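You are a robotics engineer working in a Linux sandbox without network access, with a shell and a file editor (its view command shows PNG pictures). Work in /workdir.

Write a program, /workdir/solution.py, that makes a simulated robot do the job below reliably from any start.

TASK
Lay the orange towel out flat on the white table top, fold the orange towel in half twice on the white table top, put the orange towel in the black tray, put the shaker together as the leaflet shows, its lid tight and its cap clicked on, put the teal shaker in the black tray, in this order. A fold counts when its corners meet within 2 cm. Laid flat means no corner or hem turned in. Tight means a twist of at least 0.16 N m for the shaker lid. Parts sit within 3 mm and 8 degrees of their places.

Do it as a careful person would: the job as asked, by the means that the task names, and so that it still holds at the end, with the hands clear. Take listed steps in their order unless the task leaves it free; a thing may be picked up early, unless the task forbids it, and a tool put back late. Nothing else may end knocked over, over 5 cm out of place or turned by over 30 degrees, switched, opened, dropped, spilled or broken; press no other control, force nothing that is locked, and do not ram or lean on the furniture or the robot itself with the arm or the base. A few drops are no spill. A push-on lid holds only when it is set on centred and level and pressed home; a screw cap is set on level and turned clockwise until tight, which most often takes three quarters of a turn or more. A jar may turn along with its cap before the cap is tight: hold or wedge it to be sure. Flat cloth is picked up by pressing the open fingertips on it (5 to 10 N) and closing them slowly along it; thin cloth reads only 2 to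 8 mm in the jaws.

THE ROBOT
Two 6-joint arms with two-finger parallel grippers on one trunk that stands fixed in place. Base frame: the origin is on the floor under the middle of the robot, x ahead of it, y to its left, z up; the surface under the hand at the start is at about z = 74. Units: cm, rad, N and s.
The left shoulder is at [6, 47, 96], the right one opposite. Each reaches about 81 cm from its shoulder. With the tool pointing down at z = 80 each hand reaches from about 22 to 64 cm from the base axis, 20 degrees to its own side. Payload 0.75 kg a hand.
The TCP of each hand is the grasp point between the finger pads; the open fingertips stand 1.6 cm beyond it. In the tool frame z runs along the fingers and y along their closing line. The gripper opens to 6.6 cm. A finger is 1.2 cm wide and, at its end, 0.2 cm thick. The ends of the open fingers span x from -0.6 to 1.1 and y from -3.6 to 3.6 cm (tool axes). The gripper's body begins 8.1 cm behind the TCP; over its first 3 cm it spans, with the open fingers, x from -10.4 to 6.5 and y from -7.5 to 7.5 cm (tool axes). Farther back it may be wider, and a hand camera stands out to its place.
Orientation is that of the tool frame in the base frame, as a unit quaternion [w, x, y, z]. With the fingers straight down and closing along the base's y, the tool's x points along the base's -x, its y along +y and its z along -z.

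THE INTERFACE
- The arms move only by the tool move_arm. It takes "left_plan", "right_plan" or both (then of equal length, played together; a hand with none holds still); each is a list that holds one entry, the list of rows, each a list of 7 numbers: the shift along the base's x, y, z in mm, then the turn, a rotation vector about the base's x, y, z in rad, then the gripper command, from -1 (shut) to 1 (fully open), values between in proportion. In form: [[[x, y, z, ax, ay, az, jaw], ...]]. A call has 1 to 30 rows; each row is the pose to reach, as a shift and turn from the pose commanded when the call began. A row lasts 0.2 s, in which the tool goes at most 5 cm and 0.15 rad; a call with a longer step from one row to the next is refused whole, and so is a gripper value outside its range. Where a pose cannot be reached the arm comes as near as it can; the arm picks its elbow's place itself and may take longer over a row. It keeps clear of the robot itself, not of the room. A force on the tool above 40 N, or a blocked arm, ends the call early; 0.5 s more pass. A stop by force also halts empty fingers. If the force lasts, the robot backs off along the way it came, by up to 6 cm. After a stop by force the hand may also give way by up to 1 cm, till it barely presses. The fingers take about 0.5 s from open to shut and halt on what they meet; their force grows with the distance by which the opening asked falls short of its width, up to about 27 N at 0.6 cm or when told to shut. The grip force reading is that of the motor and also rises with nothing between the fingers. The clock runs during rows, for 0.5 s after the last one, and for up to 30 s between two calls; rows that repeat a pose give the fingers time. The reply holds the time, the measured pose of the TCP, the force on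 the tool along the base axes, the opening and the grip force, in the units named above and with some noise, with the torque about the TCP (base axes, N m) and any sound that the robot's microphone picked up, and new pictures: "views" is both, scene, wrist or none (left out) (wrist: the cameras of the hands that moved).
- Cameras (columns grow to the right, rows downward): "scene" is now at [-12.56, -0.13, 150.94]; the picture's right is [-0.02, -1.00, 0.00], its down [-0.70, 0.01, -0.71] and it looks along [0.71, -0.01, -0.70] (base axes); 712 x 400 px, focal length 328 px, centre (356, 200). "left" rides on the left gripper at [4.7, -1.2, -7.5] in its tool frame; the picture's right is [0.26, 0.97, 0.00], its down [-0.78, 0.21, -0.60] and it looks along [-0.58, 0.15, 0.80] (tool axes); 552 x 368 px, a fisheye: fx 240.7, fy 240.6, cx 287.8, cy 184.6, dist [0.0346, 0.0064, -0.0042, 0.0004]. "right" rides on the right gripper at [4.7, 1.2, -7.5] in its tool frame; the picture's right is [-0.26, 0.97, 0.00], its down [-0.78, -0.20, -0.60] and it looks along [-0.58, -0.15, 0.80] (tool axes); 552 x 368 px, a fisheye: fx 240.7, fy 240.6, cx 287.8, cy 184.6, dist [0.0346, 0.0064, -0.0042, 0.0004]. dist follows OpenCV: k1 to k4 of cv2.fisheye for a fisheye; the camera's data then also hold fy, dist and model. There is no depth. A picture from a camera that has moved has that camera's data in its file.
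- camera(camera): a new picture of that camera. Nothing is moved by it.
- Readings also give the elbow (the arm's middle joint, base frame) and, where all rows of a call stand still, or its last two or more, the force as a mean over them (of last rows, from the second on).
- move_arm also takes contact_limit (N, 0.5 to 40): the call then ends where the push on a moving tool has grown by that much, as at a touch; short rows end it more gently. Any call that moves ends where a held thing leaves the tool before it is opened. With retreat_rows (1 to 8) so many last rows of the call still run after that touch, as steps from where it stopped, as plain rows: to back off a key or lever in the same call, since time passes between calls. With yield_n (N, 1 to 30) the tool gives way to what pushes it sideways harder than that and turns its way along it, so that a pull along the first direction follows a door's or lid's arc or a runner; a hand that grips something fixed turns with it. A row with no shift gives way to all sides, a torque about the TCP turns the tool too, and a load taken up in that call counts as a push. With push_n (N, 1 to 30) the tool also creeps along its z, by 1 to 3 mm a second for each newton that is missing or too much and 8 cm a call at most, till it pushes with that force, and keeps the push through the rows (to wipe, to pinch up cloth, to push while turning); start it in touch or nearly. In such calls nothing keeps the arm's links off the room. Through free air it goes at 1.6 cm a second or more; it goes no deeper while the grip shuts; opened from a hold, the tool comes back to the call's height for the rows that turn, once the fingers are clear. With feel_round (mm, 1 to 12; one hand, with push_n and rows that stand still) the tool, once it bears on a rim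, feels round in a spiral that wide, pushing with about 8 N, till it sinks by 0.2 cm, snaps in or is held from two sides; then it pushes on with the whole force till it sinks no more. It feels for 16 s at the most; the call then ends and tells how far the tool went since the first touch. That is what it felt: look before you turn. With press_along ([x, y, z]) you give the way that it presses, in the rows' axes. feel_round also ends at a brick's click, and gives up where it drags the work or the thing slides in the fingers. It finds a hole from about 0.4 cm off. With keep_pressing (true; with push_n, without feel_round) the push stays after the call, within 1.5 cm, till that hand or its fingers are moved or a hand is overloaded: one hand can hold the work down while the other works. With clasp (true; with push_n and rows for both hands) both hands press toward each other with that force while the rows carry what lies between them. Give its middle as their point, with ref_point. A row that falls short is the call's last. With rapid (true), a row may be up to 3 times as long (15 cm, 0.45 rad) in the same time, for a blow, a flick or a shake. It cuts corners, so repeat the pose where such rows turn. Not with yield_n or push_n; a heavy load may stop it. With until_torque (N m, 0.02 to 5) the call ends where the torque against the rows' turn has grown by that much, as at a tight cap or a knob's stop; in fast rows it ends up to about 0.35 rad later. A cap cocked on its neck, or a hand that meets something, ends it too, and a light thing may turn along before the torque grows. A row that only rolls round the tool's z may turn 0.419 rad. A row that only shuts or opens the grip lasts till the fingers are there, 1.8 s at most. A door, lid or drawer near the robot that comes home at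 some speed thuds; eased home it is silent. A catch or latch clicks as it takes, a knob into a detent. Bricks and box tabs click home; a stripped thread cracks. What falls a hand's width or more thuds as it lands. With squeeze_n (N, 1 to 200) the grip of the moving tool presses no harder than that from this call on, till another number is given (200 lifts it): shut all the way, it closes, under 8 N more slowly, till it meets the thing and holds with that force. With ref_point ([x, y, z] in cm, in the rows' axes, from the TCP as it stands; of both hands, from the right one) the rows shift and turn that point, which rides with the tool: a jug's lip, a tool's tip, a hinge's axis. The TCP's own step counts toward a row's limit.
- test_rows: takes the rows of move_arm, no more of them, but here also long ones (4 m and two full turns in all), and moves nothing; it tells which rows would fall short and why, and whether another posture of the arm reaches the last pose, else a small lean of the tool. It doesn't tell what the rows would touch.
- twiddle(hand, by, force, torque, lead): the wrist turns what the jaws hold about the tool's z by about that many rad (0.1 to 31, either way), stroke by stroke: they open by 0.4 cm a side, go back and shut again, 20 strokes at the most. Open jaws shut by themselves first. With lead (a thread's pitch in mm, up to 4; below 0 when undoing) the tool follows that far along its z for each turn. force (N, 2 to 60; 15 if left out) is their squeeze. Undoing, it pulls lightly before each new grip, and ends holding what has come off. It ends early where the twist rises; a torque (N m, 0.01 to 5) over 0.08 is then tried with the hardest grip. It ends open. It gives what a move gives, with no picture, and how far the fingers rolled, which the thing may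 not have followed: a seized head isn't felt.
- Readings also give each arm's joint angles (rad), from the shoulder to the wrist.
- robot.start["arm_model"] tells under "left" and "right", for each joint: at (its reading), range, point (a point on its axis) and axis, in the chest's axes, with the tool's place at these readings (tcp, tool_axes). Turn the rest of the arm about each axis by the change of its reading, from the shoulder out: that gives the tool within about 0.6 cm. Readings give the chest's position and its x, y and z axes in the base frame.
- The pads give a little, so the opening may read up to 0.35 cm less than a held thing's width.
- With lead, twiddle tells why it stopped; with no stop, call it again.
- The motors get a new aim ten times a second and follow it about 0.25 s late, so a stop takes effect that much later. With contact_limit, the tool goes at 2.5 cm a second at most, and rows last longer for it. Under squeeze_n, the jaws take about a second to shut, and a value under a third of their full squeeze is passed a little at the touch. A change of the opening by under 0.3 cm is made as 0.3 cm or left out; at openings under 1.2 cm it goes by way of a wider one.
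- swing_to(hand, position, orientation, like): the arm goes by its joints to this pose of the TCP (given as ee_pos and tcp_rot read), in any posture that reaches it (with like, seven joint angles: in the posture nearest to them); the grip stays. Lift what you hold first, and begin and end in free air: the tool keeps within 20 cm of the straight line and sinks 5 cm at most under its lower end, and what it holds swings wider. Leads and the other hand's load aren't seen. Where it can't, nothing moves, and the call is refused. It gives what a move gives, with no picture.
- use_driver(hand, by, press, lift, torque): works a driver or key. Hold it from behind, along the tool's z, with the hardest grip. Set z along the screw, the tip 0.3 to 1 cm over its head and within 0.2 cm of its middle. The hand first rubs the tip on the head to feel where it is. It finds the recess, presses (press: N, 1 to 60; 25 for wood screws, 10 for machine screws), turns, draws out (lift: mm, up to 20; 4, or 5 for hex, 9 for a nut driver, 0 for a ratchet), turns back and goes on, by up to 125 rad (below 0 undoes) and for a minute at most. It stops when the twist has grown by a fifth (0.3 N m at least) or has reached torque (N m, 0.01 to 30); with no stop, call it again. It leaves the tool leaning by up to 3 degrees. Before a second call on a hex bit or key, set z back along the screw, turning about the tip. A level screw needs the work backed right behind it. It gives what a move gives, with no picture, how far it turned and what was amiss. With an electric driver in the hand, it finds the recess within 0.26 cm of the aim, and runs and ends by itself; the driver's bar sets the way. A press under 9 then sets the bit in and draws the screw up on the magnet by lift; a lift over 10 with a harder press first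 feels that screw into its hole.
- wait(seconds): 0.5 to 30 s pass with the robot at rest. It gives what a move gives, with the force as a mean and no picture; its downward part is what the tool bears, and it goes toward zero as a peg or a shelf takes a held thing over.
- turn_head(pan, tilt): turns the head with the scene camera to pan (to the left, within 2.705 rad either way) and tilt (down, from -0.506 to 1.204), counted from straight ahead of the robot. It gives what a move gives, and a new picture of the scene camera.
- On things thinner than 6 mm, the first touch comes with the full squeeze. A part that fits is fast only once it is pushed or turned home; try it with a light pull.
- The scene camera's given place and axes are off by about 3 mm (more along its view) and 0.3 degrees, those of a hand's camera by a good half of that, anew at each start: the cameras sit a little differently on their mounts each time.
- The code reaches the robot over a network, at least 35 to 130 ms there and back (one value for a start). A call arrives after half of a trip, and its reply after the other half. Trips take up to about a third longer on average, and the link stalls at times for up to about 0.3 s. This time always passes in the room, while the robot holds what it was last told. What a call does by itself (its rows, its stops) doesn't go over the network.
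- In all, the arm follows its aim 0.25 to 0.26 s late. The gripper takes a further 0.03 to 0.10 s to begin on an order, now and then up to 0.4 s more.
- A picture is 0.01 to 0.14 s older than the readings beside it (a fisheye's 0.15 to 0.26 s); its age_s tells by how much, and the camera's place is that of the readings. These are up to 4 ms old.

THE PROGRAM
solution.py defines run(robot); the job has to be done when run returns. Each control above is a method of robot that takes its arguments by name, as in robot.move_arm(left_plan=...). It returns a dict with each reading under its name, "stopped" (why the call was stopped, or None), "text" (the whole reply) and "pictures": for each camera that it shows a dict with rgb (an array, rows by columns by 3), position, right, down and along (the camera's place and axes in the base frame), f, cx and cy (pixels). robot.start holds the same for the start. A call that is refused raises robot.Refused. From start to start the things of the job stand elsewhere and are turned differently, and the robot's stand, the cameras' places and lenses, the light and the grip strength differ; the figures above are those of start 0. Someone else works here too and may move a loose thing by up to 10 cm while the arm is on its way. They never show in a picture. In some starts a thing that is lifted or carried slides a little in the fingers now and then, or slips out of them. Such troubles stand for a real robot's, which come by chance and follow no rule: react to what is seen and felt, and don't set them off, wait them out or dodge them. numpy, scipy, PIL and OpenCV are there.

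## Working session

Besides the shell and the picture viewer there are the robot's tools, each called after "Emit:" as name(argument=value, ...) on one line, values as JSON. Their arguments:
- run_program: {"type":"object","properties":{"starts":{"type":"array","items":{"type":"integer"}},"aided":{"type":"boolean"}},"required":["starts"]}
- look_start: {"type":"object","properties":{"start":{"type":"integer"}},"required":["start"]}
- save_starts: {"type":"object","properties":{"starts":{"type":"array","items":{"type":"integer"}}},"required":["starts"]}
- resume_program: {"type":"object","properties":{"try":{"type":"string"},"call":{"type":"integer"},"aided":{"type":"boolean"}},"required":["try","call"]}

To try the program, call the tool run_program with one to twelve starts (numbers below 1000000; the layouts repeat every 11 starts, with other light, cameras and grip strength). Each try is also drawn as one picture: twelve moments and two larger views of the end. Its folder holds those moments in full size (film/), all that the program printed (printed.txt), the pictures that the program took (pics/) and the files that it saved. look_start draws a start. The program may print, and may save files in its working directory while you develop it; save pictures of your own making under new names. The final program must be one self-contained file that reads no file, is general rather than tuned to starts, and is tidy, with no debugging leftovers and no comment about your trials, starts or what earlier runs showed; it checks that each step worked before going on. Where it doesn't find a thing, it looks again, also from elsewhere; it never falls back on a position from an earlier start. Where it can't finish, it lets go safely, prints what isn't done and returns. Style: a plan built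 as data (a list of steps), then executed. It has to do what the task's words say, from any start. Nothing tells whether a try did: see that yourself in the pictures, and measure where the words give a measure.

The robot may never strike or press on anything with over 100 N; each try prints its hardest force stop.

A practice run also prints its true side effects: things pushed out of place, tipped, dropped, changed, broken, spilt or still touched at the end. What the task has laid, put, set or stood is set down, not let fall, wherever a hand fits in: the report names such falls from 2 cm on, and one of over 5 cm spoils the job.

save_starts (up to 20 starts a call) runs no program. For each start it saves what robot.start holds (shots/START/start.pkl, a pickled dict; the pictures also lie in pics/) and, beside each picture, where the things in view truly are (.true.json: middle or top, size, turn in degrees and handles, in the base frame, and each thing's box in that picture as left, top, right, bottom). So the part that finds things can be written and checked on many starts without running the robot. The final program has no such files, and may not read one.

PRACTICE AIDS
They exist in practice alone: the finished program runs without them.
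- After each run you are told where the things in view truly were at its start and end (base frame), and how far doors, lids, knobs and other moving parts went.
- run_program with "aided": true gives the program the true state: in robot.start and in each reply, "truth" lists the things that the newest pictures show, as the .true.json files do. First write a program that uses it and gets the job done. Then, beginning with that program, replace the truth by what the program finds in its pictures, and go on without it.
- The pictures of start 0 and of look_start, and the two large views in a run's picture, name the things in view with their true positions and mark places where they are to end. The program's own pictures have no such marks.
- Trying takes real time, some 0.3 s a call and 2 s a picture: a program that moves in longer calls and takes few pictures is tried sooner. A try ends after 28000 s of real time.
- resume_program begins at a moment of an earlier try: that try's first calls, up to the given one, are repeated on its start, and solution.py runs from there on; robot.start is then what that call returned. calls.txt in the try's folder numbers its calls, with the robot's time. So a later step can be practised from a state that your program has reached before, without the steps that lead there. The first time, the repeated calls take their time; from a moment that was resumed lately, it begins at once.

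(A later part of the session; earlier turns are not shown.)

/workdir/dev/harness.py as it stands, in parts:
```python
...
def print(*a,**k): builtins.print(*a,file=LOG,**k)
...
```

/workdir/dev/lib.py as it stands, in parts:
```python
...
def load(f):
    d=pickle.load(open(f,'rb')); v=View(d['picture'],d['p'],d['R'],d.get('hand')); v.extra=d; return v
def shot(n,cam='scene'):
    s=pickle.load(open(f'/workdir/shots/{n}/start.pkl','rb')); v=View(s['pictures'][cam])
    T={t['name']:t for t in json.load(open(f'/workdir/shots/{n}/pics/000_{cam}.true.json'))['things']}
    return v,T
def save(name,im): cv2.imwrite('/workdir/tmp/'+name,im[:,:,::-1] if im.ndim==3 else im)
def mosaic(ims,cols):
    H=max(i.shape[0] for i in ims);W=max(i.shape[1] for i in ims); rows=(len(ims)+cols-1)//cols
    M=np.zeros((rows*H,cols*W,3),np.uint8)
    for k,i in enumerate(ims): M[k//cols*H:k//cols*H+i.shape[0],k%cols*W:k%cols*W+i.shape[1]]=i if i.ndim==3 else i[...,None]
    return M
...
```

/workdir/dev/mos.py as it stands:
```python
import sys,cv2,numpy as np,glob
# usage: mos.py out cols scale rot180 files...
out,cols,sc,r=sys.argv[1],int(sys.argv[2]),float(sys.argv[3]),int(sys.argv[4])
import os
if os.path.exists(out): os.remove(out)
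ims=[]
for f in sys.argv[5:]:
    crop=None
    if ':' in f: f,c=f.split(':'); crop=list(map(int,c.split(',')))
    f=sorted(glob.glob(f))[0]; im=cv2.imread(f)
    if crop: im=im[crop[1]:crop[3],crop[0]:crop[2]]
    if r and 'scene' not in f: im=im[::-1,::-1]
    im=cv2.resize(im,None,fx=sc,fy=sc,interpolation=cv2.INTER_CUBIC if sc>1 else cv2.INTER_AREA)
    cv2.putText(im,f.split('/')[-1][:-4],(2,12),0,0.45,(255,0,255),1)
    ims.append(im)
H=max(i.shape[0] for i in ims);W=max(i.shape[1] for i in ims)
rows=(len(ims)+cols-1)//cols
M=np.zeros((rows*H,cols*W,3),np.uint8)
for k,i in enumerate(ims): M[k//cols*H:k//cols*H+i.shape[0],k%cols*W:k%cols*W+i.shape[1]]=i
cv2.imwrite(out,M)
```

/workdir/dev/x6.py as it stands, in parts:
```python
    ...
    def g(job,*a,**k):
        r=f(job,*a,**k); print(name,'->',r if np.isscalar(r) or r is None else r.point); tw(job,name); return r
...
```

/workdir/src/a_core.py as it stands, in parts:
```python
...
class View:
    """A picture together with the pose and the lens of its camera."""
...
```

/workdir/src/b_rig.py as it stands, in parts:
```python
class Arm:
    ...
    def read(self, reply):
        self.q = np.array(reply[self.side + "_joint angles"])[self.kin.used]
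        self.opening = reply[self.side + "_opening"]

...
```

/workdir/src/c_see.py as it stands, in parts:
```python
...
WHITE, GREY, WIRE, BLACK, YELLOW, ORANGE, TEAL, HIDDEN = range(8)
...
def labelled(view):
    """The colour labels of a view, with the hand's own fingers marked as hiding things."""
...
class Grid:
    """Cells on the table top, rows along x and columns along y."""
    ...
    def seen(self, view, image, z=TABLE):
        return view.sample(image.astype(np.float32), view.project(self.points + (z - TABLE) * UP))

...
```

```bash
cd /workdir; for d in runs/023_*; do echo "=== $d"; sed -n '/checkpoint room/,$p' $d/log.txt | grep -v "^  File\|^    [~^a-z]\|>> pinch_up\|^== " | cut -c1-210; done
```

```text
=== runs/023_start0
   corners [([56.4, -2.4], 41, 1.43), ([68.3, 26.8], -123, 1.79), ([56.3, 22.2], -15, 2.39)]
Traceback (most recent call last):
<run_path>.Trouble: no corner of the towel lies free

=== runs/023_start1
   corners [([53.0, -2.1], 24, 0.67), ([76.4, 23.6], -142, 1.18), ([63.8, 27.9], -92, 1.48)]
pinch_up -> True
   corners [([37.5, -19.2], 33, 1.12), ([73.6, -30.3], 172, 1.2), ([46.7, 12.8], -98, 0.7)]
draw_out -> None
>> draw_out c139 [[46.5, 12.7, 74.3], [36.1, -18.8, 75.5], [49.4, -22.7, 95.7], [47.3, -8.4, 74.3]] 0.39 95.7 open 6.59 0.43 sides [33.17 13.86 14.45 21.12]
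   corners [([46.7, 10.7], -94, 0.88)]
draw_out -> None
>> draw_out c146 [[46.5, 10.6, 74.3], [35.4, -20.7, 76.3], [49.8, -22.7, 96.7], [47.6, -10.3, 74.3]] 0.4 96.7 open 6.59 0.32 sides [33.21 14.54 12.59 20.93]
   corners [([42.2, -23.1], 29, 0.84), ([45.0, 14.9], -70, 0.63)]
draw_out -> None
>> draw_out c153 [[44.9, 14.9, 74.3], [44.9, -21.7, 74.3], [49.7, -24.1, 96.9], [49.2, -6.1, 74.3]] 0.42 96.9 open 6.59 0.32 sides [36.6   5.37 18.01 21.44]
   corners [([44.9, 6.7], -133, 0.98), ([36.8, 6.0], -42, 0.58)]
draw_out -> None
>> draw_out c160 [[43.9, 4.9, 74.3], [41.4, -11.0, 76.9], [50.4, -22.6, 96.6], [34.6, -1.1, 75.3]] 0.23 96.6 open 6.59 0.29 sides [16.1  14.68 26.68 11.07]
   corners [([37.0, -19.0], 20, 0.48), ([74.1, -32.3], 142, 0.87), ([43.3, 13.4], -76, 0.52)]
draw_out -> None
>> draw_out c167 [[43.1, 13.5, 74.4], [36.7, -19.2, 74.3], [50.6, -24.5, 96.6], [47.8, -3.0, 74.3]] 0.39 96.6 open 6.59 0.29 sides [33.32 14.88 21.68 17.16]
Traceback (most recent call last):
<run_path>.Trouble: no long hem of the towel came free

=== runs/023_start10
   corners [([56.0, -2.4], 43, 1.07), ([67.4, 26.6], -122, 1.45), ([56.3, 22.3], -22, 1.52)]
pinch_up -> True
   corners []
draw_out -> None
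>> draw_out c162 [[42.4, 15.8, 74.4], [45.7, -21.4, 74.3], [49.2, -23.1, 97.4], [39.3, -12.2, 74.3]] 0.36 97.4 open 6.55 0.38 sides [37.35  3.89 14.72 28.17]
   corners [([43.0, 14.0], -77, 0.47), ([31.6, 1.3], -31, 0.41)]
draw_out -> None
>> draw_out c169 [[43.1, 14.4, 74.3], [42.0, -7.1, 76.4], [49.3, -22.9, 96.3], [31.7, 1.6, 74.5]] 0.39 96.3 open 6.55 0.31 sides [21.53 17.4  30.17 17.14]
   corners [([35.2, -5.2], 7, 1.17), ([38.9, -14.5], 11, 1.05)]
draw_out -> None
>> draw_out c176 [[39.6, 17.1, 74.4], [38.7, -13.9, 74.4], [49.4, -23.2, 96.7], [37.1, -7.0, 74.3]] 0.31 96.7 open 6.55 0.31 sides [31.01 14.18 20.34 24.23]
   corners [([43.6, 13.1], -87, 0.54), ([32.8, 0.5], 4, 0.47)]
draw_out -> None
>> draw_out c183 [[43.7, 13.4, 74.3], [56.2, -10.6, 75.2], [49.4, -23.0, 96.5], [38.3, 7.2, 78.2]] 0.38 96.5 open 6.55 0.31 sides [27.06 14.14 32.18  8.22]
   corners [([40.4, 16.0], -71, 0.43)]
draw_out -> None
>> draw_out c190 [[40.3, 16.4, 74.3], [47.4, -17.3, 74.5], [49.5, -23.0, 96.4], [35.5, -8.2, 75.1]] 0.4 96.4 open 6.55 0.32 sides [34.44  6.07 20.37 25.06]
Traceback (most recent call last):
<run_path>.Trouble: no long hem of the towel came free

=== runs/023_start2
   corners [([56.9, -1.6], 44, 0.28), ([78.8, 19.6], -167, 0.99)]
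pinch_up -> True
   corners [([39.3, -10.0], 27, 0.55), ([40.1, -23.0], 28, 0.64), ([51.4, 6.1], -107, 0.95)]
draw_out -> [39.35 -9.96 74.  ]
>> draw_out c154 [[46.1, 6.5, 74.3], [39.3, -23.1, 74.7], [48.6, -23.8, 96.6], [39.0, -10.3, 74.5]] 0.34 96.6 open 6.57 0.32 sides [30.37  9.33 16.57 18.24]
pinch_up -> True
apart 41.0440952010477
stretch -> True
>> stretch c170 [[48.2, 20.5, 78.7], [47.2, 1.2, 100.3], [49.8, -24.8, 106.7], [50.9, 17.0, 105.3]] 0.18 106.7 open 0.42 0.34 sides [19.33 26.13 41.81  4.42]
   box [[29.8, 17.6], [54.0, 23.9], [57.7, -21.7], [28.3, -25.2]] [25.03 45.78 29.66 42.75] misfit 12.72 area 783.9600000000002
CHECK spread False
>> spread c181 [[50.9, 23.4, 74.3], [30.5, 0.7, 74.3], [30.8, -25.5, 74.5], [30.1, 16.2, 78.9]] 0.61 78.9 open 4.47 4.49 sides [30.52 26.2  41.71 22.01]
near left [29.75 17.54 74.  ] [28.4  16.11 74.  ]
Traceback (most recent call last):
<run_path>.Trouble: a corner of the towel is not where it was seen

=== runs/023_start5
   corners [([55.9, -2.0], 41, 0.9), ([75.4, 17.5], -167, 0.93), ([67.3, 26.8], -122, 1.71), ([56.0, 22.5], -22, 1.67)]
pinch_up -> True
   corners [([58.3, -2.5], -171, 0.99), ([44.7, 11.1], -87, 0.5)]
draw_out -> None
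>> draw_out c135 [[44.8, 11.2, 74.4], [41.1, -17.7, 75.2], [48.7, -23.2, 97.0], [46.3, -4.2, 74.3]] 0.39 97.0 open 6.6 0.33 sides [29.14  9.38 19.15 15.47]
   corners [([47.6, 8.4], -98, 0.52)]
draw_out -> None
>> draw_out c142 [[47.7, 8.6, 74.4], [40.1, -16.5, 75.1], [49.3, -22.6, 96.9], [41.3, -5.5, 74.3]] 0.39 96.9 open 6.6 0.31 sides [26.23 11.04 18.88 15.48]
   corners [([37.6, -16.8], 21, 0.99), ([54.9, -2.8], -178, 0.9), ([42.7, 12.8], -95, 0.49)]
draw_out -> [54.86 -2.8  74.  ]
>> draw_out c149 [[42.9, 13.0, 74.4], [36.3, -16.1, 76.2], [49.2, -23.7, 96.9], [46.7, -2.4, 74.3]] 0.39 96.9 open 6.6 0.31 sides [29.84 14.97 21.45 15.86]
pinch_up -> False
   corners [([50.6, -5.5], -144, 1.22), ([44.9, 9.5], -130, 0.89), ([32.9, -3.1], 4, 1.17)]
draw_out -> None
>> draw_out c168 [[45.0, 9.7, 74.4], [38.7, -10.3, 76.4], [50.2, -22.4, 96.5], [38.2, -2.7, 74.3]] 0.29 96.5 open 4.51 0.29 sides [20.97 16.69 23.07 14.14]
   corners [([35.9, -19.6], 19, 0.53), ([41.4, 13.8], -86, 0.48)]
draw_out -> None
>> draw_out c175 [[41.5, 14.0, 74.5], [35.3, -19.3, 75.4], [50.1, -24.3, 96.7], [47.0, -4.5, 74.3]] 0.45 96.7 open 4.51 0.29 sides [33.87 15.62 20.04 19.3 ]
Traceback (most recent call last):
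<run_path>.Trouble: no long hem of the towel came free

=== runs/023_start6
   corners [([56.3, -1.6], 43, 0.56), ([67.0, 27.0], -121, 1.46), ([55.7, 22.9], -21, 2.01)]
pinch_up -> True
   corners [([41.7, 10.7], -78, 0.43)]
draw_out -> None
>> draw_out c165 [[41.8, 10.6, 74.3], [40.9, -20.7, 75.9], [48.4, -23.6, 97.0], [48.2, -11.1, 74.3]] 0.42 97.0 open 6.6 0.34 sides [31.31  8.04 12.5  22.62]
   corners [([57.2, -3.2], -173, 1.1), ([46.5, 8.5], -96, 0.72)]
draw_out -> [57.15 -3.24 74.  ]
>> draw_out c172 [[46.2, 8.4, 74.3], [35.7, -16.5, 76.2], [49.3, -23.0, 96.9], [44.0, -4.6, 74.3]] 0.38 96.9 open 6.6 0.3 sides [27.02 15.07 19.15 13.18]
   corners [([44.3, 9.5], -103, 0.89)]
draw_out -> None
>> draw_out c185 [[44.2, 9.5, 74.3], [36.9, -15.1, 75.2], [49.2, -24.3, 96.7], [44.0, -2.6, 74.3]] 0.37 96.7 open 4.48 0.3 sides [25.66 15.36 22.31 12.1 ]
   corners [([47.6, 10.1], -100, 0.52), ([37.1, 3.5], -42, 1.46)]
draw_out -> None
>> draw_out c192 [[47.5, 9.8, 74.3], [38.9, -16.7, 74.9], [49.7, -23.0, 96.5], [42.2, -4.0, 74.3]] 0.4 96.5 open 4.48 0.28 sides [27.86 12.5  20.43 14.78]
   corners [([37.2, -18.2], 13, 0.48), ([40.5, 14.4], -78, 0.51)]
draw_out -> None
>> draw_out c199 [[40.6, 14.1, 74.3], [36.5, -18.5, 75.0], [50.0, -25.0, 96.7], [47.0, -3.5, 74.3]] 0.44 96.7 open 4.48 0.26 sides [32.86 14.98 21.71 18.73]
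Traceback (most recent call last):
<run_path>.Trouble: no long hem of the towel came free

=== runs/023_start7
   corners [([55.5, -1.3], 39, 1.23), ([66.8, 27.3], -122, 1.44), ([55.7, 23.1], -23, 1.74)]
Traceback (most recent call last):
<run_path>.Trouble: no corner of the towel lies free

=== runs/023_start8
```

```bash
cd /workdir; python3 dev/mos.py tmp/m.png 5 1.7 1 $(for s in 1 10 5 6; do ls runs/023_start$s/v/*draw_out_scene.png; done | sed 's/$/:275,130,495,310/') $(ls runs/023_start2/v/*{draw_out,pinch_up,stretch,spread}_scene.png | sort | sed 's/$/:255,110,475,290/')
```

```text
(no output)
```

View /workdir/tmp/m.png

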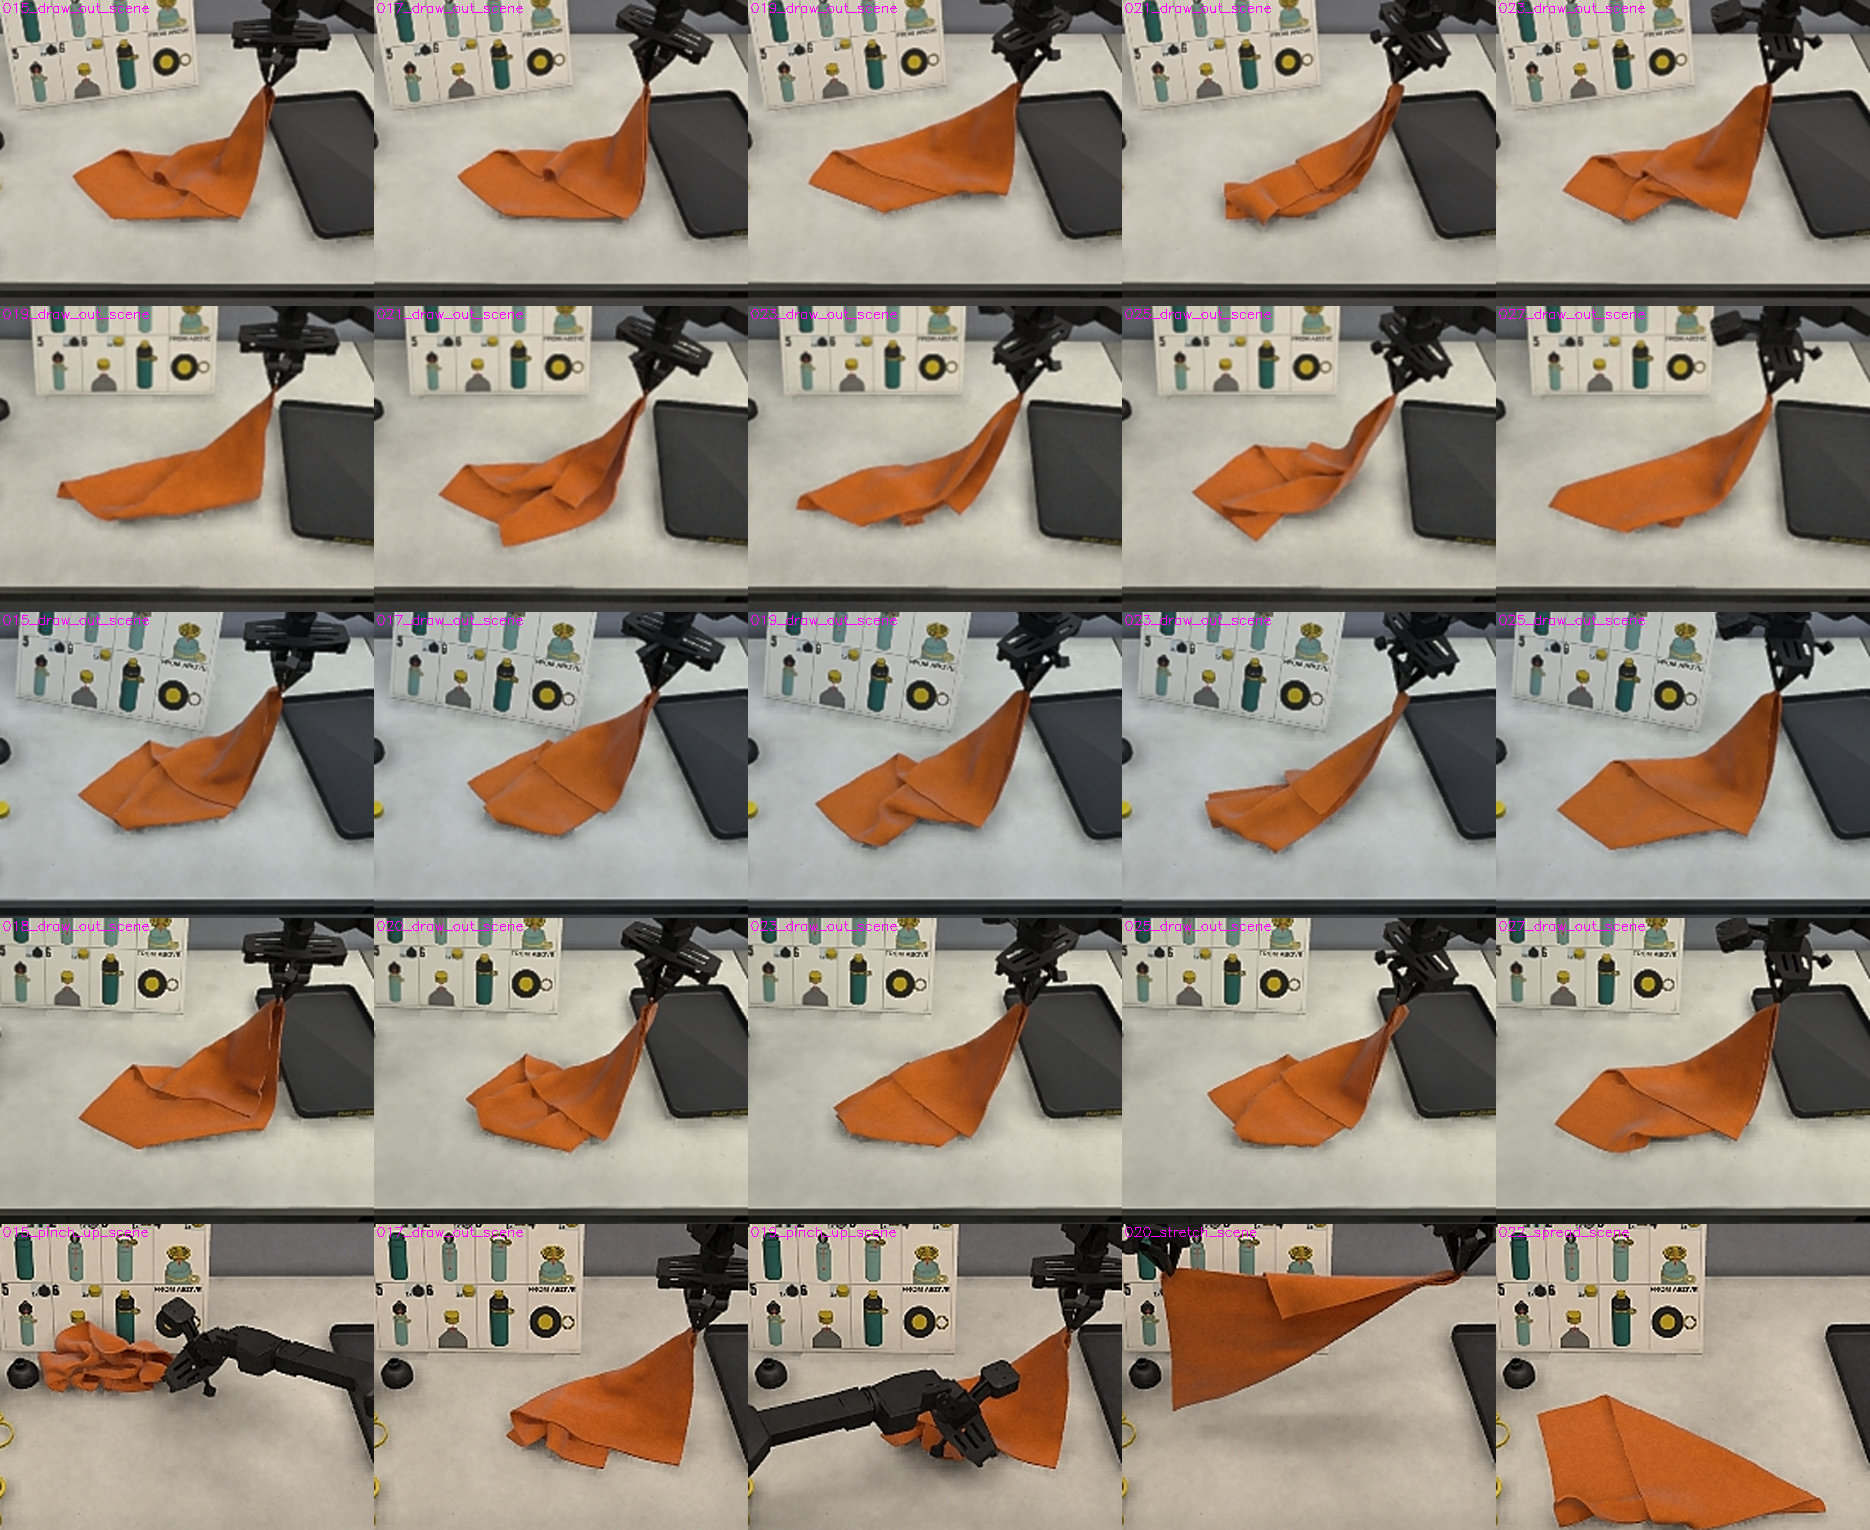

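```bash
cd /workdir
cat > tmp/o.py <<'E'
exec(open('/workdir/dev/lib.py').read())
ims=[]
for r,k in (('023',8),('023',7),('022',9),('022',5),('023',0),('023',6)):
    f=sorted(glob.glob(f'runs/{r}_start{k}/pics/*scene*.png'))[1]; d=json.load(open(f[:-4]+'.json'))
    v0,T=shot(k); pic=dict(v0.picture); pic['rgb']=cv2.imread(f)[:,:,::-1]
    for key in ('position','right','down','along'): pic[key]=d[key]
    v=View(pic); g=Grid((20,90),(-75,-15),.25)
    light=v.rgb.max(2); w=np.median(light[labelled(v)==WHITE])
    a=np.clip(g.seen(v,v.rgb,76),0,255).astype(np.uint8)[::-1,::-1]; l=g.seen(v,light/w,76)[::-1,::-1]
    ims.append(np.vstack([a,cv2.applyColorMap(np.clip(l*255,0,255).astype(np.uint8),cv2.COLORMAP_TURBO)[:,:,::-1]])); print(k,w,np.percentile(l[100:200,80:130],[5,50,95,100]))
save('m.png',cv2.resize(mosaic(ims,6),None,fx=1.3,fy=1.3))
E
python3 tmp/o.py
```

```text
8 173.0 [0.16 0.5  0.56 1.47]
7 140.0 [0.17 0.45 0.51 1.73]
9 186.0 [0.23 0.45 0.48 0.82]
5 190.0 [0.35 0.38 0.42 0.44]
0 173.0 [0.31 0.33 0.35 0.36]
6 172.0 [0.33 0.37 0.42 0.98]
```

View /workdir/tmp/m.png

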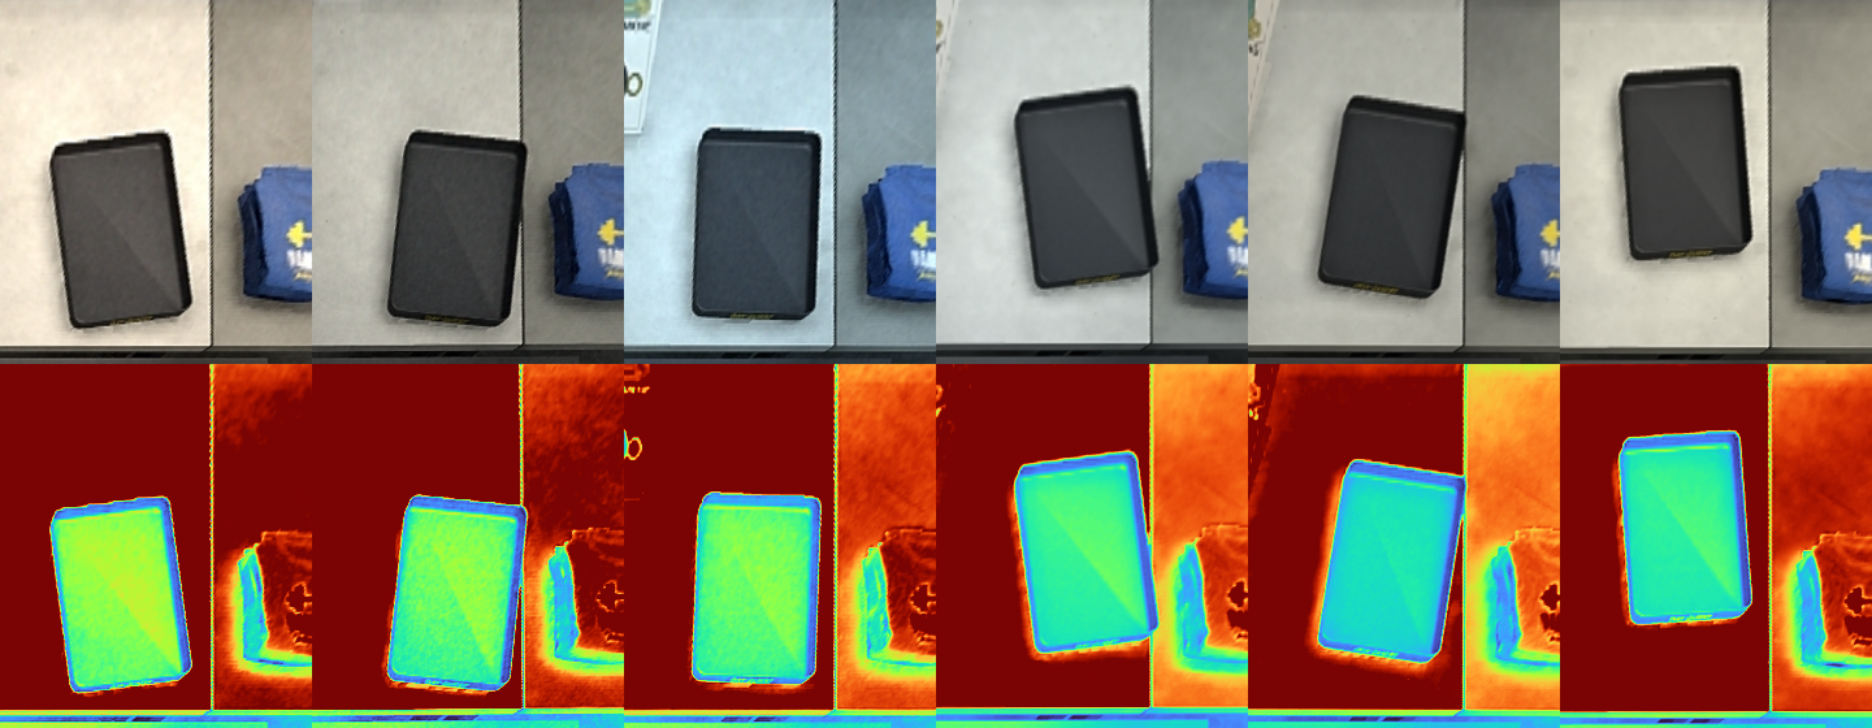

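```bash
cd /workdir && ls -la src dev && wc -l src/*.py
```

```text
dev:
total 76
drwxr-xr-x 2 agent agent 4096 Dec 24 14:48 .
drwxr-xr-x 9 agent agent 4096 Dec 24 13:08 ..
-rw-r--r-- 1 agent agent 2004 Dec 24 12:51 base0.py
-rw-r--r-- 1 agent agent 3744 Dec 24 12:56 base1.py
-rw-r--r-- 1 agent agent  303 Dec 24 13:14 build.py
-rw-r--r-- 1 agent agent  682 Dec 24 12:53 cam0.py
-rw-r--r-- 1 agent agent  827 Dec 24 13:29 dry.py
-rw-r--r-- 1 agent agent 3295 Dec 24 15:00 harness.py
-rw-r--r-- 1 agent agent  596 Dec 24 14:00 last.py
-rw-r--r-- 1 agent agent 1536 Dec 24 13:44 lib.py
-rw-r--r-- 1 agent agent  894 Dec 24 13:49 mos.py
-rw-r--r-- 1 agent agent 3151 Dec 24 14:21 tw.py
-rw-r--r-- 1 agent agent 2743 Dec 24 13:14 x1.py
-rw-r--r-- 1 agent agent 1315 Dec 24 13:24 x2.py
-rw-r--r-- 1 agent agent  920 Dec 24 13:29 x3.py
-rw-r--r-- 1 agent agent  313 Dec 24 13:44 x4.py
-rw-r--r-- 1 agent agent 4645 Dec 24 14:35 x5.py
-rw-r--r-- 1 agent agent 1638 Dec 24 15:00 x6.py

src:
total 96
drwxr-xr-x 2 agent agent  4096 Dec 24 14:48 .
drwxr-xr-x 9 agent agent  4096 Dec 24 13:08 ..
-rw-r--r-- 1 agent agent  6321 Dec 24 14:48 a_core.py
-rw-r--r-- 1 agent agent 15051 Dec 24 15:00 b_rig.py
-rw-r--r-- 1 agent agent 11159 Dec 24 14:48 c_see.py
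-rw-r--r-- 1 agent agent  8845 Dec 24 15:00 d_bench.py
-rw-r--r-- 1 agent agent  8397 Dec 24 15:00 e_parts.py
-rw-r--r-- 1 agent agent  4622 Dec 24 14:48 f_towel.py
-rw-r--r-- 1 agent agent 14514 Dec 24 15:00 g_cloth.py
-rw-r--r-- 1 agent agent   405 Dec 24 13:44 h_plan.py
  166 src/a_core.py
  345 src/b_rig.py
  222 src/c_see.py
  183 src/d_bench.py
  194 src/e_parts.py
   91 src/f_towel.py
  329 src/g_cloth.py
   13 src/h_plan.py
 1543 total
```

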